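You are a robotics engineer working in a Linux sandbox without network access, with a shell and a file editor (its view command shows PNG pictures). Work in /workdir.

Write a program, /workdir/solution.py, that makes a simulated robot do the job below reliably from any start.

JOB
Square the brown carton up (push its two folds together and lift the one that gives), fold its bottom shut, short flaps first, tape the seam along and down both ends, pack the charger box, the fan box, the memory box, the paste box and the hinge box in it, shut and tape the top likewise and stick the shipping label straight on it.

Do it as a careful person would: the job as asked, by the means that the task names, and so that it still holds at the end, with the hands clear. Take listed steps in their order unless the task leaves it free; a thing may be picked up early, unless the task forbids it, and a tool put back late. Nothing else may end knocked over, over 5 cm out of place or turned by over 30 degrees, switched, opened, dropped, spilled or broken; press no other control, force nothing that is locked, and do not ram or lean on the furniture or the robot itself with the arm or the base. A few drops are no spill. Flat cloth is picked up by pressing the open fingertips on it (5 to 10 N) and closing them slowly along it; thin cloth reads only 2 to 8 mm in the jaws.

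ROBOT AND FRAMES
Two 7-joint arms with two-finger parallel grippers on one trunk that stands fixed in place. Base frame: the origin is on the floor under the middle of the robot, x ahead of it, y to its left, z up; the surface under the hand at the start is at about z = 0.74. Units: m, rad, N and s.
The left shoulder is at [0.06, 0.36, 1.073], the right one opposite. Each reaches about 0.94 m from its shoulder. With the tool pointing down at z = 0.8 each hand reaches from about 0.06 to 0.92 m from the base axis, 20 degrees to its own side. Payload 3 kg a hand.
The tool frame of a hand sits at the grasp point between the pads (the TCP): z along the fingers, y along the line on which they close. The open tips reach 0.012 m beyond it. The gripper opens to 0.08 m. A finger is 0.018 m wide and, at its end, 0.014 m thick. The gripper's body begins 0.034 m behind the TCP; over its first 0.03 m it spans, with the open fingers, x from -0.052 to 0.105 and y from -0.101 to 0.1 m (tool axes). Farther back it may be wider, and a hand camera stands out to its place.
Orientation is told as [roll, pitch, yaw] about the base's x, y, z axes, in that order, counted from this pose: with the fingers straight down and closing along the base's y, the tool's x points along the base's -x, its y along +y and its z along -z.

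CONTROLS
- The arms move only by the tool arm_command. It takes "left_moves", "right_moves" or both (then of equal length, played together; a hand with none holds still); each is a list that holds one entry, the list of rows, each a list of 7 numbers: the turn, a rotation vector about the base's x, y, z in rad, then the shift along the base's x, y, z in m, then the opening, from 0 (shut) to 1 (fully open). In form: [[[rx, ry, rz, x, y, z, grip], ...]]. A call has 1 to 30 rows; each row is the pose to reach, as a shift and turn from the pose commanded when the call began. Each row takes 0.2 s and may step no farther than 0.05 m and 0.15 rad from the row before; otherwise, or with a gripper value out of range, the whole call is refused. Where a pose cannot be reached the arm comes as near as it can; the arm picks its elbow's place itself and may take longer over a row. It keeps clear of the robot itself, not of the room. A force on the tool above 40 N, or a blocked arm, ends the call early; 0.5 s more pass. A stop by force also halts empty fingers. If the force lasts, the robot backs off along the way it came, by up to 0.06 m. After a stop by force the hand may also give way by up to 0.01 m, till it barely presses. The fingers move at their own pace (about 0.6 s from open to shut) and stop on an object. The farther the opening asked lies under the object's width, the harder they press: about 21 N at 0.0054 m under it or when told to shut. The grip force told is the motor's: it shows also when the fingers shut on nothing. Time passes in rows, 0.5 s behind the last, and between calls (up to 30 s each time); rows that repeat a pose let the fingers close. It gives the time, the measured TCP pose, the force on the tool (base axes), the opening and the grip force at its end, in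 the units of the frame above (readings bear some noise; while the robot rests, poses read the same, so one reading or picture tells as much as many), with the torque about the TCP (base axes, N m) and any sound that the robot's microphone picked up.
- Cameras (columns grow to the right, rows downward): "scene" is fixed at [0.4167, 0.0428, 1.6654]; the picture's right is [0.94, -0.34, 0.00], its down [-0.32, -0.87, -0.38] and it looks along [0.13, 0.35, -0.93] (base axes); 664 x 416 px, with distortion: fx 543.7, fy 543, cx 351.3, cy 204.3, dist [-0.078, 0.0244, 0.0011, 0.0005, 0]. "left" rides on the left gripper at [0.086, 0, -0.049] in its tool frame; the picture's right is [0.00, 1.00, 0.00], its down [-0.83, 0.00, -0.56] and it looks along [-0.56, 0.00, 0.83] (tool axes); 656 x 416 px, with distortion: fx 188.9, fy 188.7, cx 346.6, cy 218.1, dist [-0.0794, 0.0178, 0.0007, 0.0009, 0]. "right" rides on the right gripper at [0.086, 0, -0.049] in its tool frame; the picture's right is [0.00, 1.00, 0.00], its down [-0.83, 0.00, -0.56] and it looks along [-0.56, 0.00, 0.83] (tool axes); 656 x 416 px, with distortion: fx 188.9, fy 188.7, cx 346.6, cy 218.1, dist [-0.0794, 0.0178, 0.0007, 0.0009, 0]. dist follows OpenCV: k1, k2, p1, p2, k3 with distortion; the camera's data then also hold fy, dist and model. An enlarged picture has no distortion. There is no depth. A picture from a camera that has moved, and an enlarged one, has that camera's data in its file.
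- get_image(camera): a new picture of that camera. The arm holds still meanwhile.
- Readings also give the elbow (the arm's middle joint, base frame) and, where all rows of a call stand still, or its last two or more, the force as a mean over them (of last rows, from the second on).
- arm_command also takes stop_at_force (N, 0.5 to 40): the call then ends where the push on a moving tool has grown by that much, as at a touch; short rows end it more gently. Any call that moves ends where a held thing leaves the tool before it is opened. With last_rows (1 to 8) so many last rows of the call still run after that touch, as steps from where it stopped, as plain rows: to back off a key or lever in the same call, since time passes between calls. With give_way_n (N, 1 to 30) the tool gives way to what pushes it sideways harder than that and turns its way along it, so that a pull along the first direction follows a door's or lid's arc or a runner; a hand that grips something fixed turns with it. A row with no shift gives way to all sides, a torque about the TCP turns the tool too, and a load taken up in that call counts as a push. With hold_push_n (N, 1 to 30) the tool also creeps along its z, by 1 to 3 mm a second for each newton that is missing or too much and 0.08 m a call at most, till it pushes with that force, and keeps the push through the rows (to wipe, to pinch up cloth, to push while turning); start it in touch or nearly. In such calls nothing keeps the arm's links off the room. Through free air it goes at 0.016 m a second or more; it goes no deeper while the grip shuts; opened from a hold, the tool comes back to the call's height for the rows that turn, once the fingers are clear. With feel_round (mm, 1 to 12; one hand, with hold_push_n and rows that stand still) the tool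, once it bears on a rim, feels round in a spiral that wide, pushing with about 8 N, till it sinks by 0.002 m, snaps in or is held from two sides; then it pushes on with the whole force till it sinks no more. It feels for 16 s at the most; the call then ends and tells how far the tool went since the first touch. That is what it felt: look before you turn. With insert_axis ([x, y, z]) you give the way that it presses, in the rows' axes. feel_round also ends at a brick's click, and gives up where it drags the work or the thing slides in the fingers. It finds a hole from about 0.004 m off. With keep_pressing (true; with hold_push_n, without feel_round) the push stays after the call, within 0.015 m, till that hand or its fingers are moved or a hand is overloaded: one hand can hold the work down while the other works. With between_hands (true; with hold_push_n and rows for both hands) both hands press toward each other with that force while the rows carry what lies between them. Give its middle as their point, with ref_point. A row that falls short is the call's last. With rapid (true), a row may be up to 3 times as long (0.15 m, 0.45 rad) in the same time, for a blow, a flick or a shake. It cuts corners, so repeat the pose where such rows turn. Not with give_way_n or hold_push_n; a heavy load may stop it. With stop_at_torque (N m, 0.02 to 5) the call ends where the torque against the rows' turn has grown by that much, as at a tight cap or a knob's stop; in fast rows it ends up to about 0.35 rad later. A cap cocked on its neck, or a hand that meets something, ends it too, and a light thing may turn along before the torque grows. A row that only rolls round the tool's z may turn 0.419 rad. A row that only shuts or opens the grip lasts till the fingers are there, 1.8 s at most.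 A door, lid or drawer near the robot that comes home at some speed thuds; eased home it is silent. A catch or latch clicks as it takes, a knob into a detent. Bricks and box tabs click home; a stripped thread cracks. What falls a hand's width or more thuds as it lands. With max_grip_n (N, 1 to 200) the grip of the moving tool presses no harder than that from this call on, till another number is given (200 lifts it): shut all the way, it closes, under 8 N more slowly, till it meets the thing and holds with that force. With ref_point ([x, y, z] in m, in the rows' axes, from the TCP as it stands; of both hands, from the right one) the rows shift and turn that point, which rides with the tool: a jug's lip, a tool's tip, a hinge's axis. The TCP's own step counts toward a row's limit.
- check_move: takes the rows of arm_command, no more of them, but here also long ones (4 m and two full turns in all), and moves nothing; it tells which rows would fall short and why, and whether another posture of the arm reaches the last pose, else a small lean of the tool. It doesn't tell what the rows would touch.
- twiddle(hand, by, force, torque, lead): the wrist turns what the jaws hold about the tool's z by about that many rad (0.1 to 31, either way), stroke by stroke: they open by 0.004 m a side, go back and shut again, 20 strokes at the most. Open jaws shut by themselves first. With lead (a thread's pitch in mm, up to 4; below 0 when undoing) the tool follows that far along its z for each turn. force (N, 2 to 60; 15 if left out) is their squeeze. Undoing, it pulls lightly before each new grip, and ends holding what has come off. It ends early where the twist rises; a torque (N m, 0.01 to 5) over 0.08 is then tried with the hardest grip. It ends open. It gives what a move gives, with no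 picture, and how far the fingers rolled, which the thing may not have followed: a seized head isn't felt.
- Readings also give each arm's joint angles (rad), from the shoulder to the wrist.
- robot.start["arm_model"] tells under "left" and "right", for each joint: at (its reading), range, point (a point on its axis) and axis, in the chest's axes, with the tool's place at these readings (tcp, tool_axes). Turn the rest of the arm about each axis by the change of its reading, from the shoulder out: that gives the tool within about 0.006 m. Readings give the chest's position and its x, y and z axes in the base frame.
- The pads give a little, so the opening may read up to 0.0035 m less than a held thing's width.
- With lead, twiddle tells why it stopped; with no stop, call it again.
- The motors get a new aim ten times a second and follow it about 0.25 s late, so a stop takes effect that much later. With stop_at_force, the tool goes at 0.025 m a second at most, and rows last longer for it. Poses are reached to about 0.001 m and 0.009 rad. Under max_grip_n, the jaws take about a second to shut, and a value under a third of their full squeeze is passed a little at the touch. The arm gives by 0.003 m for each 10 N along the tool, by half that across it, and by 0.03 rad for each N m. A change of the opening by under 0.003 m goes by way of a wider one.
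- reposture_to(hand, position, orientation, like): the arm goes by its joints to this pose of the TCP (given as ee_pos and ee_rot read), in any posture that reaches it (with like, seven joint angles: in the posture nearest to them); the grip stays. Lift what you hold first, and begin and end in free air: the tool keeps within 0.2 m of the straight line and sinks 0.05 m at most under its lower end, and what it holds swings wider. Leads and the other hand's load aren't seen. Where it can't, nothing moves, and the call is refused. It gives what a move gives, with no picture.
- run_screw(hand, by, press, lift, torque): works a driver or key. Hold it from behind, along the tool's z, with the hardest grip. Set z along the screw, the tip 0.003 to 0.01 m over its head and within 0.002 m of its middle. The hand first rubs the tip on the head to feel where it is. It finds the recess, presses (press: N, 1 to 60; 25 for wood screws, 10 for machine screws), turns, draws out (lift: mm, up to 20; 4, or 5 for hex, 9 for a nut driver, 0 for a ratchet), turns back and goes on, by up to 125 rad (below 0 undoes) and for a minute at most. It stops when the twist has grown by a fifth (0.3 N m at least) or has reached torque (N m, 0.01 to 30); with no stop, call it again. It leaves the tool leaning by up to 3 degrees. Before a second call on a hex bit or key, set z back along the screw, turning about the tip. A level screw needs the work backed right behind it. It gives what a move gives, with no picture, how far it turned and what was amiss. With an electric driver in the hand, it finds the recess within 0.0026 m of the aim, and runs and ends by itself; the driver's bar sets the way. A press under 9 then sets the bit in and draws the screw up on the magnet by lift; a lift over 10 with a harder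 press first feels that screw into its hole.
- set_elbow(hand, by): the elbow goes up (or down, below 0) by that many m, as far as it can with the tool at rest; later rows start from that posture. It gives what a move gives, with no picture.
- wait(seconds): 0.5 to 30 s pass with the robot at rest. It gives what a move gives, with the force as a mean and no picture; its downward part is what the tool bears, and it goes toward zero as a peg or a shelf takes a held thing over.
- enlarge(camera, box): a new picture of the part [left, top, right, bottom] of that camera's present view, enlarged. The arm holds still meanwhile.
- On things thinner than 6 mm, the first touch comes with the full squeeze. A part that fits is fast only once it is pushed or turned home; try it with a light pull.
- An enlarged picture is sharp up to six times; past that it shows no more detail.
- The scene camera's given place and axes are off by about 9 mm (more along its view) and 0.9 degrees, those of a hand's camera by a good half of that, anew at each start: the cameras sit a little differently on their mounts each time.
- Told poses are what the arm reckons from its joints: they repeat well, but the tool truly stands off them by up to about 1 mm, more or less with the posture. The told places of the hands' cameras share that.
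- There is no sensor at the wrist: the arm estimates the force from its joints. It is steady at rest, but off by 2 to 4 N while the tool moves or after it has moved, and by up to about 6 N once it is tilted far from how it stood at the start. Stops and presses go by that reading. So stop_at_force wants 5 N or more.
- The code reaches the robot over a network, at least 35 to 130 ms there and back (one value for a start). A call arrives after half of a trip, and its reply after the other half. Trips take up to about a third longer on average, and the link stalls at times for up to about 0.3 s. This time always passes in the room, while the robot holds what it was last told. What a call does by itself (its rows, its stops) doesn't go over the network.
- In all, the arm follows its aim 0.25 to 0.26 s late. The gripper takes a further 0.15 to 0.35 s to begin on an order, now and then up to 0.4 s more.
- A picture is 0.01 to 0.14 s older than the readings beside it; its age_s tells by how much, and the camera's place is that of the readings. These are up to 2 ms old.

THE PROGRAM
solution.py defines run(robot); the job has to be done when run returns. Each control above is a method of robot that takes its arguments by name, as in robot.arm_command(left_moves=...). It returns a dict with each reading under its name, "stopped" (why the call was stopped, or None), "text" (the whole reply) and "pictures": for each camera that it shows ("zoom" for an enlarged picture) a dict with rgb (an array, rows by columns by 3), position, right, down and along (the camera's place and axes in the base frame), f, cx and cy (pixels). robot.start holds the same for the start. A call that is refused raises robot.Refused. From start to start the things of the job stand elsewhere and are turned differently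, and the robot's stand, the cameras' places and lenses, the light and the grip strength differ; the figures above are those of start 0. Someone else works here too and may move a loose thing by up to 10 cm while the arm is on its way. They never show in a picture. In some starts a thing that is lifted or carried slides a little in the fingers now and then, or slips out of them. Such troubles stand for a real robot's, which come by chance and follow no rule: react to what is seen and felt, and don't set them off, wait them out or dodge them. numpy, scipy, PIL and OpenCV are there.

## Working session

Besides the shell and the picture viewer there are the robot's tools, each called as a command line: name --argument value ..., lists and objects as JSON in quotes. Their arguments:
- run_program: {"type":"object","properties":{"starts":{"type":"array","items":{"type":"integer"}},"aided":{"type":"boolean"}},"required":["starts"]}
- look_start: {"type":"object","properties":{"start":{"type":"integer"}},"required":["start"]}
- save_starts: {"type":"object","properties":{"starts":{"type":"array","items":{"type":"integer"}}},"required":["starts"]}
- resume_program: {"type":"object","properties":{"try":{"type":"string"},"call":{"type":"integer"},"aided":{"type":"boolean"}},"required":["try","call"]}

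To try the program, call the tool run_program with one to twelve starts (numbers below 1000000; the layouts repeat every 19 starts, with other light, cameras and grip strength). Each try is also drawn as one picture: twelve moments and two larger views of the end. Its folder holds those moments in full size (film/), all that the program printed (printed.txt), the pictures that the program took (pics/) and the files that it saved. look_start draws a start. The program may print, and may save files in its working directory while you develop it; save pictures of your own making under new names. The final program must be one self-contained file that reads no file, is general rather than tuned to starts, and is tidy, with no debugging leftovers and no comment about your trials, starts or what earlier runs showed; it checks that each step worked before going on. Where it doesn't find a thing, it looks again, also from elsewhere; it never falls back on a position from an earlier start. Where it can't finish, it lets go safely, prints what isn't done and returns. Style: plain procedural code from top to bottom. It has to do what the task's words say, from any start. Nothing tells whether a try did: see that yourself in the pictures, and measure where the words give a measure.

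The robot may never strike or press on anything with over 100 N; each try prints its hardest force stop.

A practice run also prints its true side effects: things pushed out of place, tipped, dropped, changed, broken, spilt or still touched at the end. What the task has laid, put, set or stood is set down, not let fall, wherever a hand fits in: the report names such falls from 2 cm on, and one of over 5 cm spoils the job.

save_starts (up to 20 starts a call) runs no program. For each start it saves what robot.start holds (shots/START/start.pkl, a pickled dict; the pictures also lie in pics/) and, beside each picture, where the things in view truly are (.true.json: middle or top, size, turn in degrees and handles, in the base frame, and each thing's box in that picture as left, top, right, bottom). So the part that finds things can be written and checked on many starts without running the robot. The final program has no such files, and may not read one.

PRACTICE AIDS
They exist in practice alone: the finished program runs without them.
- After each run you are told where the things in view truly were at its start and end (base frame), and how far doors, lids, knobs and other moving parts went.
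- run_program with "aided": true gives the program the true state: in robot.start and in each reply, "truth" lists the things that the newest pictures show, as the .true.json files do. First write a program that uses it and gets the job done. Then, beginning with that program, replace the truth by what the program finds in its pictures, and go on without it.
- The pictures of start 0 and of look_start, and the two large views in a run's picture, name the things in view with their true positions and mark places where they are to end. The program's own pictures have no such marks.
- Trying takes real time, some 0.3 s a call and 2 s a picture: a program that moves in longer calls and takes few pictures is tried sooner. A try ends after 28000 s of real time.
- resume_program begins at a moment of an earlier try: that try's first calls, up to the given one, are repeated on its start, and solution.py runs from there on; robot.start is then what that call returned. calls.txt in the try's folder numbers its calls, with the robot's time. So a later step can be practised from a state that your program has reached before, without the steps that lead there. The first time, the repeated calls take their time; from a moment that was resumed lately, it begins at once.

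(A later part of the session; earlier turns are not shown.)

```bash
cd /workdir; cat dev/sol/10_base.py dev/sol/30_motion.py dev/sol/90_run.py
```

```text
"""Sets up a flat carton, tapes its bottom, packs five boxes, tapes its top and labels it.

Lengths are in metres and angles in degrees, joint angles excepted. A pose of a hand is
(position, axes, opening). A place of a thing is (x, y, yaw, ...) on the table.
"""
import itertools

import cv2
import numpy as np
from scipy.optimize import least_squares
from scipy.spatial.transform import Rotation

X, Y, Z = np.eye(3)
SIDE = {"left": 1, "right": -1}
OTHER = {"left": "right", "right": "left"}
DOWN = np.diag([-1.0, 1.0, -1.0])       # tool axes with the fingers down, closing along y
TABLE = 0.74
TABLE_SIZE = (0.7, 0.8)
TIP = 0.0122                            # from the TCP to the fingertips
ROWS = 30                               # in one call
TRIES = 3
ROOMY, CRAMPED = 3, 20                  # costs of a hand's way to a thing: the most that is good, and that is possible

# The carton: its inside, its hinges from the middle, their heights with each end up, and the flaps' length.
INNER = (0.22, 0.15)
HALF = {"short": 0.112, "long": 0.0768}
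HINGE = {"bottom": {"short": 0.1635, "long": 0.167}, "top": {"short": 0.088, "long": 0.0927}}
FLAP = 0.076
CARD = 0.0035
FLAT = (0.243, 0.372)
FOLD_GRIP = -0.026                      # where the folds are held, from their middle
CLASP_HEIGHT = 0.109                    # where the walls are held to turn the carton over
FLAPS = {"short": slice(4, 6), "long": slice(6, 8)}     # in the carton's place, and among its parts
SPREAD = {"short": -90, "long": -82}    # how far the top flaps are bent outward; half of it stays
AJAR = 53                               # where long flaps rest after they were held shut
LABEL = (0.114, 0.076)
LABEL_GRIP = 0.021                      # from where the label bends to the fingertips that hold it
LABEL_SPOT = np.array([0, 0.036, 0.0947])
LEAFLET = (0.42, 0.3)
FEEDER = (0.108, 0.12, 0.075)
BOXES = {"memory": (0.08, 0.042, 0.018), "paste": (0.07, 0.026, 0.024), "charger": (0.09, 0.048, 0.03),
         "fan": (0.055, 0.055, 0.022), "hinge": (0.075, 0.034, 0.024)}
# The tape gun lying on its side, from its middle, with x toward its nose.
GUN_ROLLER = np.array([0.1415, -0.0505, 0.0])
GUN_WIDTH = 0.058
GUN_HANDLE = 0.022
ROLLER = 0.0115
DABS = (0.043, 0.017)                   # how far down the end walls the tape is pressed on
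DAB_LEAN = {1: 90, -1: 18}              # the handle's slope at the far and the near wall

ROBOT = {}      # the robot's link and its newest readings
ARMS = {}       # per hand: the model of the arm
AIM = {}        # per hand: the pose last commanded
CAMERAS = {}    # per hand: the colour of the table and the error of the mount
PLACES = {}     # per thing: where it was last seen
LIFTED = {}     # per thing that was lifted and not set down again: where it lay
TAPED = set()   # the stretches of tape that were heard to run


class Trouble(Exception):
    """A step that did not work."""


def require(condition, trouble):
    if not condition:
        raise Trouble(trouble)


# ---------------------------------------------------------------- geometry

def vec(*values):
    return np.array(values, float)


def sin(angle):
    return np.sin(np.radians(angle))


def cos(angle):
    return np.cos(np.radians(angle))


def turn(axis, angle):
    return cv2.Rodrigues(axis * np.radians(angle))[0]


def wrap(angle, period=360):
    return (angle + period / 2) % period - period / 2


def axes(along, camera_side):
    """Tool axes with the fingers along one direction and the camera toward another."""
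    y = np.cross(along, camera_side)
    y = y / np.linalg.norm(y)
    return np.column_stack([np.cross(y, along), y, along])


def at(place, points):
    """Points given in the frame of a place on the table, in the base frame."""
    return np.asarray(points, float) @ turn(Z, place[2]).T + (place[0], place[1], TABLE)


def moved(place, shift):
    """The place shifted along its own axes."""
    return vec(*at(place, shift)[:2], *place[2:])


def distance(first, second):
    return np.hypot(first[0] - second[0], first[1] - second[1])


def spot(ahead, left, yaw=0):
    """A place, told from the middle of the table's near edge."""
    return PLACES["table"] + (ahead - TABLE_SIZE[0] / 2, left, yaw)


def block(middle, size, tilt=0):
    """The corners of a block, tilted about y; corners 4, 2 and 1 adjoin corner 0 along x, y and z."""
    corners = np.array(list(itertools.product((-0.5, 0.5), repeat=3))) * size
    return corners @ turn(Y, tilt).T + middle


def clearance(points, radii, blocks):
    """The least gap between a set of balls (last axis but one) and the blocks."""
    least = np.full(points.shape[:-2], 1.0)
    for corners in blocks:
        edges = corners[[4, 2, 1]] - corners[0]
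        size = np.linalg.norm(edges, axis=1)
        beyond = np.abs((points - corners.mean(0)) @ (edges.T / size)) - size / 2
        gaps = np.linalg.norm(np.maximum(beyond, 0), axis=-1) + np.minimum(beyond.max(-1), 0) - radii
        least = np.minimum(least, gaps.min(-1))
    return least


# ---------------------------------------------------------------- the things' shapes, as convex parts

def carton_parts(end, skew, *flaps):
    """Walls and upper flaps of the carton with that end up; a flap's angle is 0 upright and 90 shut."""
    parts = []
    for (kind, azimuth), angle in zip((("short", 0), ("short", 180), ("long", 90), ("long", 270)), flaps):
        width = INNER[kind == "short"]
        hinge = vec(HALF[kind], 0, HINGE[end][kind])
        wall = block(hinge * (1, 1, 0.5), (0.001, width, hinge[2]))
        flap = block(hinge + FLAP / 2 * vec(-sin(angle), 0, cos(angle)), (0.001, width - 0.006, FLAP - 0.002), -angle)
        parts += [part @ turn(Z, azimuth).T for part in (wall, flap)]
    return [part + np.outer(part[:, 1], X) * sin(skew) for part in parts[::2] + parts[1::2]]


def gun_frame(roll, pitch, rise):
    """The gun's middle and axes in the frame of its place; it rises where it lies on other things."""
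    return (GUN_WIDTH / 2 + rise) * Z, turn(Y, pitch) @ turn(X, roll)


def gun_parts(roll, pitch, rise):
    """The gun's tape and handle, and blocks round the rest; rolled over, its plate hides part of the handle."""
    angles, length = np.arange(0, 360, 20), 0.128 if cos(roll) > 0 else 0.106
    tape = np.vstack([np.c_[0.038 + 0.054 * cos(angles), 0.01 + 0.054 * sin(angles), 0 * angles + z]
                      for z in (-0.025, 0.025)])
    handle = block((length / 2 - 0.151, -0.017, 0), (length, GUN_HANDLE, 0.03))
    nose = block((0.12, -0.04, 0), (0.07, 0.05, GUN_WIDTH))
    reel = [block(0, (0.108, 0.045, GUN_WIDTH)) @ turn(Z, angle) + (0.038, 0.01, 0) for angle in (0, 45, 90, 135)]
    middle, lying = gun_frame(roll, pitch, rise)
    return [middle + part @ lying.T for part in (tape, handle, nose, *reel)]


def leaflet_part(height):
    """The leaflet from its foot up to a height along its leaning sheet."""
    return block(height / 2 * vec(sin(25), 0, cos(25)), (0.002, LEAFLET[0], height), 25)


def shape(name, place):
    """The convex parts that make the outline of a thing at a place."""
    if name in HINGE:
        parts = carton_parts(name, *place[3:])
    elif name in BOXES:
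        parts = [block((0, 0, place[5] / 2), place[3:])]
    elif name == "gun":
        parts = gun_parts(*place[3:])[:2]
    elif name == "flat":
        parts = [block((0, 0, 0.005), (*FLAT, 0.008))]
    elif name == "label":
        parts = [block((0, 0, place[3]), (*LABEL, 0.0004))]
    elif name == "feeder":
        parts = [block((0.031, 0, FEEDER[2] / 2), FEEDER)]
    else:
        parts = [leaflet_part(0.05)]
    return [at(place, part) for part in parts]


# ---------------------------------------------------------------- moving

def call(control, **arguments):
    reply = getattr(ROBOT["link"], control)(**arguments)
    ROBOT.update(reply, sounds=ROBOT["sounds"] + str(reply.get("heard", "")))
    return reply


def heard(sound):
    """How often a sound was heard since this was last asked."""
    count, ROBOT["sounds"] = ROBOT["sounds"].count(sound), ""
    return count


def holds(hand, width):
    return AIM[hand][2] == 0 and abs(ROBOT[hand + "_opening"] - width) < 0.005


def both(pose_of, *arguments, speed=0.2, **named):
    """A step for both hands; pose_of takes the side first, 1 for the left hand."""
    return {"speed": speed, **{hand: pose_of(side, *arguments, **named) for hand, side in SIDE.items()}}


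def shifted(pose, shift, opening=None):
    return pose[0] + shift, pose[1], pose[2] if opening is None else opening


def placed(place, *steps):
    """Steps given in the frame of a place, in the base frame."""
    return [{**step, **{hand: (at(place, step[hand][0]), turn(Z, place[2]) @ step[hand][1], step[hand][2])
                        for hand in SIDE if hand in step}} for step in steps]


def fingertip(point, normal, tool, opening, finger=0):
    """The pose in which one fingertip (1 or -1 along the tool's y) or both (0) rest on a point of a face."""
    corners = np.array([(x, side * (0.04 * opening + y), TIP) for side in ((finger,) if finger else (1, -1))
                        for x in (-0.009, 0.009) for y in (0, 0.014)]) @ tool.T
    middle = corners.mean(0)
    return point - middle - normal * ((corners - middle) @ normal).min(), tool, opening


def push(hand, direction):
    """The force with which a hand pushes in a direction."""
    return -np.dot(ROBOT[hand + "_force"], direction)


def rows_of(steps, start):
    """Per hand, the poses along straight lines through the steps, a row apart."""
    last = dict(start)
    rows = {hand: [] for hand in SIDE if any(hand in step for step in steps)}
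    for step in steps:
        goal = {hand: step.get(hand, last[hand]) for hand in rows}
        ways = {hand: (goal[hand][0] - last[hand][0],
                       Rotation.from_matrix(goal[hand][1] @ last[hand][1].T).as_rotvec(degrees=True)) for hand in rows}
        count = int(max(max(np.linalg.norm(shift) / (0.2 * step.get("speed", 0.2)), np.linalg.norm(twist) / 8.3)
                        for shift, twist in ways.values()) - 1e-6) + 1
        for hand, (shift, twist) in ways.items():
            rows[hand] += [(last[hand][0] + k * shift, turn(twist, k) @ last[hand][1], goal[hand][2])
                           for k in np.arange(1, count + 1) / count]
        last.update(goal)
    return rows


def follow(*steps, **options):
    """Moves through the steps; with stop_at_force, tells whether it touched."""
    rows = rows_of(steps, AIM)
    for first in range(0, max(map(len, rows.values())), ROWS):
        part = {hand: poses[first:first + ROWS] for hand, poses in rows.items()}
        moves = {hand + "_moves": [[np.r_[Rotation.from_matrix(tool @ AIM[hand][1].T).as_rotvec(),
                                          position - AIM[hand][0], opening].tolist()
                                    for position, tool, opening in poses]] for hand, poses in part.items()}
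        reply = call("arm_command", **moves, **options)
        hitch = reply["stopped"] or " ".join(f"{key} {reply[key]}" for key in reply if "out of reach" in key)
        for hand, poses in part.items():
            AIM[hand] = (*pose_now(hand), poses[-1][2]) if hitch else poses[-1]
        if hitch and not (options and reply["stopped"]):
            raise Trouble(hitch)
        if hitch:
            return True
    return False


def set_grip(opening, *hands):
    follow(*[{hand: shifted(AIM[hand], 0, opening) for hand in hands}] * 2)


def obstacles(*but):
    """Blocks for the table, the wall on its left, the apparatus on its right and the things on it."""
    table = PLACES["table"]
    blocks = [at(table, block((0, -0.4, -0.05), (TABLE_SIZE[0], 2, 0.1))),
              at(table, block((0, TABLE_SIZE[1] / 2 + 0.495, 0), (4, 1, 4))),
              at(table, block((0.15, -TABLE_SIZE[1] / 2 - 0.34, 0), (0.4, 0.6, 0.26)))] * ("table" not in but)
    for name, place in PLACES.items():
        if name in (*but, "table", "packing"):
            continue
        if name == "leaflet":
            blocks.append(at(place, leaflet_part(LEAFLET[1])))
        elif name == "gun":
            blocks += [at(place, part) for part in gun_parts(*place[3:])[1:]]
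        else:
            blocks += shape(name, place)
    return blocks


def hand_room(poses, blocks):
    """For each pose of a hand, the least gap to the blocks of its body, and that of its fingers."""
    arm = ARMS["left"]
    own = arm["link"] == 7
    positions, tools, openings = (np.array(column) for column in zip(*poses))
    body, (fingers, radii) = (arm["middle"][own] - arm["tcp"]) @ arm["tool_axes"].T, finger_balls(openings)
    return (clearance(positions[:, None] + body @ tools.transpose(0, 2, 1), arm["radius"][own], blocks),
            clearance(positions[:, None] + fingers @ tools.transpose(0, 2, 1), radii, blocks))


def room_around(place, size):
    """The gap between the carton, covering that size at a place, and the other things."""
    shares = np.linspace(-0.5, 0.5, 15)
    points = at(place, [(x * size[0], y * size[1], 0.014) for x in shares for y in shares])
    return clearance(points, 0, obstacles("table", "flat", *HINGE))


def lack(value, wanted):
    """A cost that is 0 from the wanted value up, 1 at nothing and grows fast below that."""
    return np.maximum(1 - value / wanted, 0) ** 2


def ball_gap(first, first_radii, second, second_radii):
    squares = np.sum(first ** 2, -1)[..., None] + np.sum(second ** 2, -1)[..., None, :] - 2 * first @ second.swapaxes(-1, -2)
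    return (np.sqrt(np.maximum(squares, 0)) - first_radii[:, None] - second_radii).min((-2, -1))


def postures(hand, paths, blocks):
    """Tries each path (equally many poses) from many postures of the arm.

    Gives the costs (path, posture) and the joint angles (path, posture, pose).
    """
    arm, now = ARMS[hand], joints_now(hand)
    seeds = np.array([(swing, 0.2 + 0.6 * abs(swing), -swing, 2.2, roll, 0.8, 0)
                      for swing in (0, -0.5, 0.5, -1.2, 1.2) for roll in (0, -1.7, 1.7)] + [now[0]])
    positions = np.repeat([[pose[0] for pose in path] for path in paths], len(seeds), axis=0)
    tools = np.repeat([[pose[1] for pose in path] for path in paths], len(seeds), axis=0)
    joints = np.tile(seeds, (len(paths), 1))
    wrists = positions[:, 0] - 0.2 * tools[:, 0, :, 2] - arm["shoulder"]
    joints[:, 0] -= SIDE[hand] * np.arctan2(wrists[:, 1], wrists[:, 0])
    joints[len(seeds) - 1::len(seeds)] = now
    rest = arm["tool_axes"] @ link_frames(hand, joints)[0][:, 7].transpose(0, 2, 1) @ tools[:, 0]
    roll = np.arctan2(rest[:, 1, 0] - rest[:, 0, 1], rest[:, 0, 0] + rest[:, 1, 1])
    middle = arm["range"][6].mean()
    joints[:, 6] = middle + wrap(joints[:, 6] + roll * (arm["axis"][6] @ arm["tool_axes"][2]) - middle, 2 * np.pi)

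    track, worst = [], 0
    outer, own = arm["link"] >= 5, (arm["link"] > 0) & (arm["link"] < 7)
    columns = [np.concatenate([each[key][each["link"] == 0] for each in ARMS.values()]) for key in ("middle", "radius")]
    for i in range(positions.shape[1]):
        joints, miss = solve_joints(hand, joints, positions[:, i], tools[:, i], 5 if i else 25)
        balls = arm_balls(hand, joints)
        margin = np.minimum(joints - arm["range"][:, 0], arm["range"][:, 1] - joints).min(1)
        cost = (4000 * np.maximum(miss - 0.001, 0) + 5 * lack(margin, 0.2) + 3 * (1.4 - balls[:, 9, 2])
                + 8 * lack(clearance(balls[:, own], arm["radius"][own], blocks), 0.025)
                + 8 * lack(ball_gap(balls[:, outer], arm["radius"][outer], *columns), 0.06))
        worst = np.maximum(worst, cost)
        track.append(joints)
    costs = worst + 0.1 * np.linalg.norm(track[0] - now, axis=1) + np.mean(np.square(track), axis=0)[:, 2]
    return costs.reshape(len(paths), -1), np.stack(track, 1).reshape(len(paths), len(seeds), -1, 7)


def swerve(positions):
    """How far ways of the tool (last axis but one) sink under their lower end, and stray from the straight line."""
    first, last = positions[..., :1, :], positions[..., -1:, :]
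    line = first + np.linspace(0, 1, positions.shape[-2])[:, None] * (last - first)
    return (np.minimum(first, last) - positions)[..., 2].max(-1), np.linalg.norm(positions - line, axis=-1).max(-1)


def way_costs(hand, ways):
    """For ways of joint angles, a cost that grows as the arm nears things or the robot, or the tool swerves."""
    arm, other, blocks = ARMS[hand], OTHER[hand], obstacles()
    moving, outer = arm["link"] > 0, arm["link"] >= 5
    balls, positions = arm_balls(hand, ways.reshape(-1, 7)), tool_poses(hand, ways.reshape(-1, 7))[0]
    gaps = [clearance(balls[:, moving], arm["radius"][moving], blocks), clearance(positions[:, None], 0.03, blocks),
            ball_gap(balls[:, outer], arm["radius"][outer], arm["middle"][~moving], arm["radius"][~moving] + 0.01),
            ball_gap(balls, arm["radius"], arm_balls(other, joints_now(other)), ARMS[other]["radius"])]
    sink, stray = swerve(positions.reshape(len(ways), -1, 3))
    return (lack(np.array(gaps), 0.03).reshape(4, len(ways), -1).sum((0, 2))
            + lack(0.06 - sink, 0.03) + lack(0.22 - stray, 0.07))


def route(hand, goal):
    """Joint angles along a way to the goal, bowed as far as it takes to make it a good one."""
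    shares, chance = np.linspace(0, 1, 17)[:, None], np.random.default_rng(0)
    straight, bows = joints_now(hand) + shares * (goal - joints_now(hand)), np.zeros((1, 7))
    for spread in (0.6, 0.4, 0.3, 0.2, 0.1, 0):
        ways = np.clip(straight + 4 * shares * (1 - shares) * bows[:, None], *(ARMS[hand]["range"] + (0.05, -0.05)).T)
        costs = way_costs(hand, ways) + 0.5 * np.linalg.norm(bows, axis=1)
        if costs.min() < 0.5:
            break
        bows = bows[costs.argmin()] + spread * np.vstack([np.zeros(7), chance.normal(size=(60, 7))])
    return ways[costs.argmin()]


def travel(hand, way, pose, insist):
    """Takes an arm along a way of joint angles to a pose; in halves if the way is bent, or refused and insisted on."""
    positions, tools = tool_poses(hand, way)
    sink, stray = swerve(positions)
    if sink < 0.04 and stray < 0.18 and np.abs(way - np.linspace(way[0], way[-1], len(way))).max() < 0.1:
        try:
            reply = call("reposture_to", hand=hand, position=pose[0].tolist(), like=way[-1].tolist(),
                         orientation=Rotation.from_matrix(pose[1] @ DOWN).as_euler("xyz").tolist())
            AIM[hand] = (*(pose_now(hand) if reply["stopped"] else pose[:2]), AIM[hand][2])
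            require(not reply["stopped"], reply["stopped"])
            return True
        except ROBOT["link"].Refused:
            if len(way) == 2 or not insist:
                return False
    half = len(way) // 2
    return travel(hand, way[:half + 1], (positions[half], tools[half]), insist) and travel(hand, way[half:], pose, insist)


def best_pair(options):
    """From each arm's costs and tracks of joint angles, the two tracks that go best together, and their cost."""
    costs, tracks, balls = {}, {}, {}
    for hand, (cost, track) in options.items():
        best = np.argsort(cost)[:6]
        costs[hand], tracks[hand] = cost[best], track[best]
        balls[hand] = arm_balls(hand, track[best].reshape(-1, 7)).reshape(len(best), track.shape[1], -1, 3)
    gaps = ball_gap(balls["left"][:, None], ARMS["left"]["radius"], balls["right"], ARMS["right"]["radius"])
    total = costs["left"][:, None] + costs["right"] + 6 * lack(gaps - 0.015, 0.05).max(2)
    left, right = np.unravel_index(total.argmin(), total.shape)
    return {"left": tracks["left"][left], "right": tracks["right"][right]}, total.min()


def prepare(*steps, but=()):
    """Brings the hands to the first step, in the postures that suit all the steps best."""
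    rows = rows_of([dict(step, speed=0.2) for step in steps], {**AIM, **steps[0]})
    options = {hand: (np.zeros(1), joints_now(hand)[None]) for hand in SIDE}
    for hand, poses in rows.items():
        (cost,), (track,) = postures(hand, [poses[:-1:2] + poses[-1:]], obstacles(*but))
        ways = np.linspace(joints_now(hand), track[:, 0], 9, axis=1)
        options[hand] = cost + np.minimum(way_costs(hand, ways), 1.5), track
    tracks, _ = best_pair(options)

    # The hand that gives room goes first.
    waiting = sorted((hand for hand in rows if np.abs(tracks[hand][0] - joints_now(hand)).max() > 0.15),
                     key=lambda hand: SIDE[hand] * (AIM[hand][0][1] - steps[0][hand][0][1]))
    for insist in (False, True, True):
        waiting = [hand for hand in waiting if not travel(hand, route(hand, tracks[hand][0]), steps[0][hand], insist)]
    require(not waiting, "an arm finds no way to its next pose")
    follow(dict(steps[0], speed=0.2))


def effort(trials, *but):
    """For each list of steps of both hands, a cost that grows as the arms get cramped or near to things."""
    blocks, options, costs = obstacles(*but), {}, 0
    rows = [rows_of([dict(step, speed=9) for step in steps], steps[0]) for steps in trials]
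    count = max(len(row["left"]) for row in rows)
    for hand in SIDE:
        paths = [row[hand] + row[hand][-1:] * (count - len(row[hand])) for row in rows]
        options[hand] = postures(hand, paths, blocks)
        costs = costs + vec(*[8 * lack(hand_room(path, blocks)[0].min(), 0.018) for path in paths])
    return costs + [best_pair({hand: (cost[i], track[i]) for hand, (cost, track) in options.items()})[1]
                    for i in range(len(trials))]


def roomiest(paths, costs, *but):
    """The best of some paths of a hand, once room and reach are added to their costs: its cost, hand and number."""
    blocks, best = obstacles(*but), (CRAMPED, "", 0)
    rooms = np.array([hand_room(path, blocks) for path in paths]).min(2)
    costs = costs + 16 * lack(rooms, (0.02, 0.008)).sum(1)
    for few in np.array_split(np.argsort(costs), len(paths) // 16 + 1):
        if costs[few[0]] + 1 < best[0]:
            for hand in SIDE:
                reach = postures(hand, [paths[i][:-1:3] + paths[i][-1:] for i in few], blocks)[0].min(1)
                best = min(best, *[(costs[i] + cost / 2, hand, i) for i, cost in zip(few, reach)])
    return best


def look_pose(side, x, y, height=0.34, yaw=0, lean=0):
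    """A hand above the table, turned outward by yaw and leaning back by lean."""
    return vec(x, y, TABLE + height), turn(Z, -side * yaw) @ turn(Y, lean) @ DOWN, 1.0


def park(hand):
    prepare({hand: look_pose(1, 0.5, 0.38, 0.68, 90) if hand == "left" else look_pose(-1, 0.42, -0.32, 0.45, 90)})


# ---------------------------------------------------------------- the job

def let_go():
    """Lowers what a hand still holds till it touches, opens the hands and lifts them clear."""
    call("wait", seconds=1)
    for hand in SIDE:
        try:
            AIM[hand] = (*pose_now(hand), AIM[hand][2])
            if AIM[hand][2] == 0 and ROBOT[hand + "_opening"] > 0.01:
                follow({hand: shifted(AIM[hand], (TABLE + 0.02 - AIM[hand][0][2]) * Z), "speed": 0.025}, stop_at_force=8)
            set_grip(min(ROBOT[hand + "_opening"] / 0.08 + 0.2, 1), hand)
            follow({hand: shifted(AIM[hand], np.clip(TABLE + 0.36 - AIM[hand][0][2], 0, 0.2) * Z), "speed": 0.1})
        except (Trouble, ROBOT["link"].Refused) as trouble:
            print(f"The {hand} hand could not get clear: {trouble}")


def succeeds(title, job, *arguments):
    """Does a job, anew after each trouble; tells whether it worked."""
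    for _ in range(2 * TRIES):
        try:
            job(*arguments)
            return True
        except (Trouble, ROBOT["link"].Refused) as trouble:
            print(f"Trouble in {title}: {trouble}.")
            let_go()
    return False


def run(robot):
    for state in (ROBOT, CAMERAS, PLACES, LIFTED, TAPED):
        state.clear()
    ROBOT.update(robot.start, link=robot, sounds="")
    for hand in SIDE:
        model_arm(hand, robot.start)
        AIM[hand] = (*pose_now(hand), 1.0)

    packing = [(f"packing the {name} box", pack, name) for name in PACKING]
    jobs = [("finding the things", survey), ("squaring the carton up", square_up),
            ("folding the bottom", fold_shut, "bottom"), ("taping the bottom", tape_shut, "bottom"),
            ("turning the carton over", open_for_packing), *packing,
            ("folding the top", fold_shut, "top"), ("taping the top", tape_shut, "top"),
            ("sticking the label on", stick_label), ("pressing the label down", press_label)]
    for done, job in enumerate(jobs):
        if not succeeds(*job):
            print(f"Not done: {', '.join(title for title, *_ in jobs[done:])}.")
            return
    print("The carton is packed, taped and labelled.")
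```

```bash
cd /workdir; cat dev/sol/45_find.py dev/sol/60_pack.py; cat dev/x_drop.py
```

```text
def shows(views, name, parts, behind=()):
    """The share of the parts' pixels that have the thing's colour, leaving out those that others cover."""
    votes = np.concatenate([likeness(view, name)[(paint(view, parts) > paint(view, behind)) & (view["free"] > 0)]
                            for view in views])
    return np.sum(votes > 0) / max(len(votes), 20)


# ---------------------------------------------------------------- finding

# Poses to look from: distance from the table's near edge, height, yaw and lean.
LOOKS = ((0.13, 0.4, 90, 0), (0.1, 0.37, 0, 15), (0.22, 0.33, 30, 30), (0.27, 0.38, 160, 0))
SEEN = 0.38     # the least share of a thing's outline that has to show


def look(ahead, height, yaw, lean):
    """Views of both hands' cameras from above the table."""
    x, y, _ = spot(ahead, -0.04)
    prepare(both(lambda side: look_pose(side, min(x, 0.64), y + 0.2 * side, height, yaw, lean)))
    return [take_view(hand) for hand in SIDE]


def yaws_of(name, yaw):
    return np.arange(0, 180, 10) if name in BOXES else yaw + np.arange(-40, 41, 5)


def ways_to_lie(name):
    """A thing's last place on each side that it may have fallen on."""
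    if name == "gun":
        rises = (0, 0.025, *(HINGE[end]["long"] for end in HINGE if end in PLACES))
        return [vec(*spot(0.3, 0, yaw), roll, 0, rise) for yaw in range(0, 360, 90) for roll in (0, 180) for rise in rises]
    return [vec(*PLACES[name][:3], *np.take(BOXES[name], order)) for order in ((0, 1, 2), (0, 2, 1), (1, 2, 0))]


def locate(name, views, reach=0.12):
    """Updates the place of a thing that is within reach of where it was, or fell; tells whether it was seen."""
    lasts, reach = (ways_to_lie(name), 0.45) if name in LIFTED else ([PLACES[name]], reach)
    guesses = [PLACES[name]] + [search(views, name, last, reach, yaws_of(name, last[2])) for last in lasts]
    place, quality = max((fit(views, {name: guess})[name] for guess in guesses), key=lambda result: result[1])
    if quality >= SEEN:
        PLACES[name] = place
    return quality >= SEEN


def find(name):
    """Looks for a thing from one side after another; gives the views that show it."""
    views = []
    for pose in LOOKS:
        views += look(*pose)
        if locate(name, views, 0.12 if len(views) == 2 else 0.45):
            return views
    raise Trouble(f"the {name} is not to be seen")


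def look_closely(name, hand):
    """The place of a thing as a hand near it sees it, provided that it still lies where it was."""
    place = PLACES[name]
    seen, quality = fit([take_view(hand)], {name: place})[name]
    require(quality >= SEEN and distance(place, seen) < 0.015 and abs(seen[2] - place[2]) < 10, f"the {name} has moved")
    return (place + seen) / 2 if distance(place, seen) < 0.007 else seen


def survey():
    """Finds the table and all things on it, and with them the errors of the cameras' mounts."""
    PLACES["table"] = vec(0.7, (AIM["left"][0][1] + AIM["right"][0][1]) / 2 - 0.05, 0)
    views = look(*LOOKS[1])
    grid = table_grid(PLACES["table"], 0.65, 0.005)
    plan = sum(sample(likeness(view, "table"), project(view, grid)) for view in views) > 0.5
    rows, columns = np.flatnonzero(plan.sum(1) > 60), np.flatnonzero(plan.sum(0) > 30)
    require(len(rows) and len(columns), "the table is not to be seen")
    corner = grid[rows[0], columns[-1]]
    PLACES["table"] = vec(corner[0] + TABLE_SIZE[0] / 2, corner[1] - TABLE_SIZE[1] / 2, 0)

    for pose in (*LOOKS[2:], LOOKS[0]):
        views += look(*pose)
    PLACES["leaflet"] = search(views, "leaflet", spot(0.45, 0), 0.12, np.arange(-12, 13, 3))
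    for name, sizes in {"gun": (0, 0, 0), "label": FEEDER[2:], "flat": (), **BOXES}.items():
        PLACES[name] = search(views[:4], name, vec(*spot(0.3, 0), *sizes), 0.4, yaws_of(name, 0))
    found = {}
    for names in [("label", *BOXES)] * 3 + [("gun",), ("flat",), ("leaflet",)]:
        found.update(fit(views, {name: PLACES[name] for name in names}, calibrate=len(names) > 1))
        PLACES.update({name: place for name, (place, _) in found.items()})
    for name, (_, quality) in found.items():
        if quality < SEEN and name != "leaflet":
            find(name)
    PLACES["feeder"] = PLACES["label"]


# ---------------------------------------------------------------- packing

# Per box: its place along the carton, the height of what it lies on, and the hand's roll.
# Two go to the ends first; the others make a pile in the middle, which leaves the short flaps room.
PACKING = {"memory": (0.045, 0.007, 24), "paste": (-0.036, 0.006, -24), "charger": (0.008, 0.0055, 7),
           "fan": (0.005, 0.0335, 0), "hinge": (0.006, 0.0555, 0)}


def askew(place, yaw):
    """How far a hand that is turned from a box's length by yaw is off square with the box."""
    return wrap(yaw, 180 if place[3] > place[4] else 90)


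def box_path(place, grip, *heights):
    """Poses at heights over the grip on a box; a grip is the hand's yaw from the box's length, its tilt and its play."""
    yaw, tilt, play = grip
    opening = ((place[4] + 0.018 * abs(sin(askew(place, yaw)))) / cos(askew(place, yaw)) + play) / 0.08
    tool = turn(Z, place[2] + yaw) @ turn(Y, tilt) @ DOWN
    return [(at(place, (0, 0, place[5] + 0.002 + height)), tool, opening) for height in heights]


def packing_tilt(name, tilt):
    """The tilt of the hand in the carton; on top of the pile it may stay nearer to the tilt that it gripped with."""
    return 20 if PACKING[name][1] < 0.02 else np.clip(tilt, 5, 22)


def plan_pick(name, place):
    """The best way to pick a box up from a place: its cost, the hand and the grip."""
    grips = [grip for grip in itertools.product(range(0, 360, 15), (-16, -4, 8, 20, 32), (0.012, 0.022))
             if abs(askew(place, grip[0])) <= 30 and box_path(place, grip, 0)[0][2] <= 1
             and abs(grip[1] - packing_tilt(name, grip[1])) < 26]
    costs = [0.02 * abs(askew(place, yaw)) + 0.02 * abs(tilt - 8) + 30 * (0.022 - play) for yaw, tilt, play in grips]
    cost, hand, best = roomiest([box_path(place, grip, *np.linspace(0.22, 0, 12)) for grip in grips], costs, name)
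    return cost, hand, grips[best]


def free_place(name):
    """A place near by to which a box can slide and where it is easy to pick up: its cost and the place."""
    place, blocks, options = PLACES[name], obstacles(name), []
    outline = [(x * place[3], y * place[4], 0.012) for x, y in itertools.product(np.linspace(-0.5, 0.5, 7), repeat=2)]
    for far, bearing in itertools.product((0.03, 0.06, 0.09, 0.13), range(0, 360, 30)):
        goal = place + (far * cos(bearing), far * sin(bearing), 0, 0, 0, 0)
        swept = np.vstack([at(now, outline) for now in np.linspace(place, goal, 7)[1:]])
        if np.all(np.abs(goal[:2] - PLACES["table"][:2]) < np.divide(TABLE_SIZE, 2) - 0.05):
            options.append((min(2 * lack(clearance(swept, 0, blocks), 0.004), CRAMPED) + 15 * far, tuple(goal)))
    best = (np.inf, tuple(place))
    for cost, goal in sorted(options):
        if cost + 0.5 < best[0]:
            best = min(best, (cost + plan_pick(name, vec(*goal))[0], goal))
    return best[0], vec(*best[1])


def drag_path(place, goal, tool, point):
    """Poses in which shut fingertips come down on a point of a box's top, draw it to the goal and leave it."""
    heights = (0.22, 0.16, 0.12, 0.08, 0.04, 0.01)
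    lifts = [height * Z - min(height, 0.1) * tool[:, 2] * (1.3, 1.3, 0) for height in heights]
    way, touching = vec(*(goal - place)[:2], 0), fingertip(at(place, place[3:] * (*point, 1)), Z, tool, 0)
    shifts = [*lifts, *np.linspace(0, way, 4) - 0.0025 * Z, *way + lifts[::-1]]
    return [shifted(touching, shift) for shift in shifts]


def drag_free(name, worth):
    """Draws a box that is hemmed in to where it lies free, if that costs less than it is worth; tells whether it did."""
    place, (later, goal) = PLACES[name], free_place(name)
    ways = list(itertools.product(range(0, 360, 20), (-28, -14, 0, 14, 28, 42), (0, -20, 20),
                                  ((0, 0), *itertools.product((-0.25, 0.25), (-0.15, 0.15)))))
    paths = [drag_path(place, goal, turn(Z, yaw) @ turn(Y, tilt) @ turn(X, roll) @ DOWN, point)
             for yaw, tilt, roll, point in ways]
    costs = [0.03 * abs(tilt) + 0.06 * abs(roll) + 1.5 * any(point) for _, tilt, roll, point in ways]
    cost, hand, best = roomiest(paths, costs, name)
    if cost + later >= worth:
        return False
    speeds = [0.2] * 4 + [0.08] * 2 + [0.012] + [0.04] * 4 + [0.2] * 5
    steps = [{hand: pose, "speed": speed} for pose, speed in zip(paths[best], speeds)]
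    park(OTHER[hand])
    prepare(*steps, but=[name])
    follow(*steps[:4])
    look_closely(name, hand)
    follow(*steps[4:])
    PLACES[name] = goal
    return True


def pick(name, hand, grip):
    """Lifts a box and gives its corners in the tool's frame; one that stands on a narrow side is tipped over instead."""
    def over(place, *heights, speed=0.2):
        return [{hand: pose, "speed": speed} for pose in box_path(place, grip, *heights)]

    place = PLACES[name]
    park(OTHER[hand])
    prepare(*over(place, 0.22, 0), but=[name])
    follow(*over(place, 0.06))
    seen = look_closely(name, hand)
    follow(*over(seen, 0.02))
    require(not follow(*over(seen, 0, speed=0.025), stop_at_force=10), f"the fingers meet something at the {name} box")
    if place[5] > BOXES[name][2] + 0.003:
        aside = max((moved(seen, side * (place[5] + 0.015) * Y) for side in (1, -1)),
                    key=lambda goal: clearance(shape(name, goal)[0], 0, obstacles(name, "table")))
        follow(*over(aside, 0, 0.12, speed=0.06))
        return None
    set_grip(0, hand)
    require(holds(hand, place[4]), f"the jaws do not close on the {name} box")
    LIFTED[name], (position, tool, _) = seen, AIM[hand]
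    follow({hand: shifted(AIM[hand], 0.02 * Z), "speed": 0.06}, {hand: shifted(AIM[hand], 0.22 * Z)})
    aligned = seen + (0, 0, askew(place, grip[0]), 0, 0, 0)
    return (shape(name, aligned)[0] - position) @ tool


def packing_step(hand, along, height, tilt, roll, opening, speed=0.2):
    pose = vec(-0.00025 * tilt, along, height), turn(X, roll) @ turn(Y, tilt) @ DOWN, opening
    return placed(PLACES["top"][:3] - (0, 0, 90), {hand: pose, "speed": speed})[0]


def put_in(name, hand, grip, corners):
    """Sets a box down in the carton, by touch, and leaves it."""
    (along, floor, roll), tilt = PACKING[name], packing_tilt(name, grip[1])
    height = floor + 0.001 - (corners @ (turn(X, roll) @ turn(Y, tilt) @ DOWN).T)[:, 2].min()
    astray = sum(BOXES[other][2] for other in LIFTED if other != name and abs(PACKING[other][0]) < 0.02)
    path = [packing_step(hand, along, now, tilt, roll, 0) for now in (0.25, height + 0.03, height - astray)]
    prepare(*path, but=[name])
    follow(path[1])
    follow(dict(path[2], speed=0.018), stop_at_force=8)
    require(holds(hand, PLACES[name][4]), f"the {name} box slipped out of the fingers")
    opening = ROBOT[hand + "_opening"] / 0.08 + 0.13
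    set_grip(opening, hand)
    del PLACES[name], LIFTED[name]
    if along > 0.02:
        # Shut fingers push the first box on toward the end wall, which gives the pile more room.
        follow(packing_step(hand, along, 0.075, tilt, roll, opening), packing_step(hand, 0.009, 0.075, tilt, 12, 0, 0.04),
               packing_step(hand, 0.009, 0.05, tilt, 12, 0))
        follow(packing_step(hand, 0.009, 0.028, tilt, 12, 0, 0.02), packing_step(hand, 0.03, 0.03, tilt, 22, 0, 0.02),
               stop_at_force=8)
    follow({hand: shifted(AIM[hand], (TABLE + 0.25 - AIM[hand][0][2]) * Z)})


def fell_inside(name, views):
    """Whether a box that slipped from the fingers lies in the carton."""
    inside = at(PLACES["top"], block((0, 0, 0.04), (*INNER, 0.08)))
    if locate(name, views):
        return clearance(at(PLACES[name], [0.04 * Z]), 0, [inside]) < 0
    return shows(views, name, [inside]) > 0.015


def pack(name):
    for attempt in range(TRIES + 1):
        if name not in PLACES:
            return
        views = move_carton("top", PLACES["packing"])
        if name in LIFTED and fell_inside(name, views):
            del PLACES[name]
            return
        if not locate(name, views):
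            find(name)
        cost, hand, grip = plan_pick(name, PLACES[name])
        if cost > ROOMY * (1 + attempt) and drag_free(name, cost - 1):
            continue
        require(hand, f"no hand reaches the {name} box")
        corners = pick(name, hand, grip)
        if corners is not None:
            put_in(name, hand, grip, corners)
    require(name not in PLACES, f"the {name} box does not lie flat")
_DROPS = [1.0, 0.8, 0.55, 1.0, 0.3, 0.9]
_run_tape = run_tape
def run_tape(end):
    if not _DROPS: return _run_tape(end)
    k = _DROPS.pop(0); approach = placed(PLACES[end], *tape_steps(end)[0])
    follow(*approach[:4]); rows = rows_of(approach[4:], AIM)['right']
    follow(*[{'right': p, 'speed': .24} for p in rows[:int(k * len(rows))]])
    _log('DROP', k, _f(AIM['right'][0], 1000))
    try: follow(*[{'right': shifted(AIM['right'], 0, .4)}] * 5)
    except Trouble: pass
    set_grip(0, 'right'); raise Trouble('test drop')
def _patch():
    global TRIES; TRIES = 5
```

```bash
cd /workdir; cat dev/ed.py; grep -n "GUN_HOLDS\|\"work\"\|'work'" dev/sol/*.py dev/*.py | cut -c1-170
```

```text
import glob
def sub(a,b,n=1):
    fs=[f for f in sorted(glob.glob('/workdir/dev/sol/*.py')) if a in open(f).read()]
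    assert len(fs)==1,(fs,a[:80]); s=open(fs[0]).read(); assert n==0 or s.count(a)==n,(s.count(a),a[:80]); open(fs[0],'w').write(s.replace(a,b))
def func(name,text):
    """replace top-level function name by text ('' deletes)"""
    import re
    for f in sorted(glob.glob('/workdir/dev/sol/*.py')):
        s=open(f).read(); m=re.search(r'^def %s\(.*?(?=\n\n\n|\n\Z)'%name,s,re.S|re.M)
        if m:
            t=text.strip('\n'); open(f,'w').write(s[:m.start()]+t+s[m.end():] if t else s[:m.start()].rstrip('\n')+s[m.end():]); return
    raise KeyError(name)
dev/sol/50_carton.py:126:                [{**taping[0], **gun_lift("right", "work", PLACES["gun"], 0)[-1]}, *taping]]
dev/sol/55_tape.py:7:GUN_HOLDS = {"work": (vec(-0.04, -0.017, 0.003), turn(Y, -19) @ DOWN),
dev/sol/55_tape.py:14:    (point, tool), (middle, lying) = GUN_HOLDS[hold], gun_frame(*place[3:])
dev/sol/55_tape.py:53:        (point, tool), hanging = GUN_HOLDS["plate" if hand == giver else "work"], axes(SIDE[taker] * Y, -Z)
dev/sol/55_tape.py:68:    choice = ["work", "turned"] if cos(PLACES["gun"][3]) > 0 else ["plate"]
dev/sol/55_tape.py:78:        hand, hold = OTHER[hand], "work"
dev/sol/55_tape.py:94:    (grip, tool), gun = GUN_HOLDS["work"], axes(-Y, vec(cos(lean), 0, -sin(lean)))
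dev/sol/55_tape.py:147:    slide, (grip, hold) = 0, GUN_HOLDS["work"]
dev/sol/55_tape.py:185:    take_gun("right", "work")
dev/sol/55_tape.py:186:    home = dict(gun_lift("right", "work", LIFTED["gun"], 0)[-1], speed=0.15)
dev/sol/55_tape.py:198:            lay_gun("right", "work")
dev/x_flip.py:5:        (point, tool), hanging = GUN_HOLDS[180 * (hand == 'left')], axes(-Y, -Z)
```

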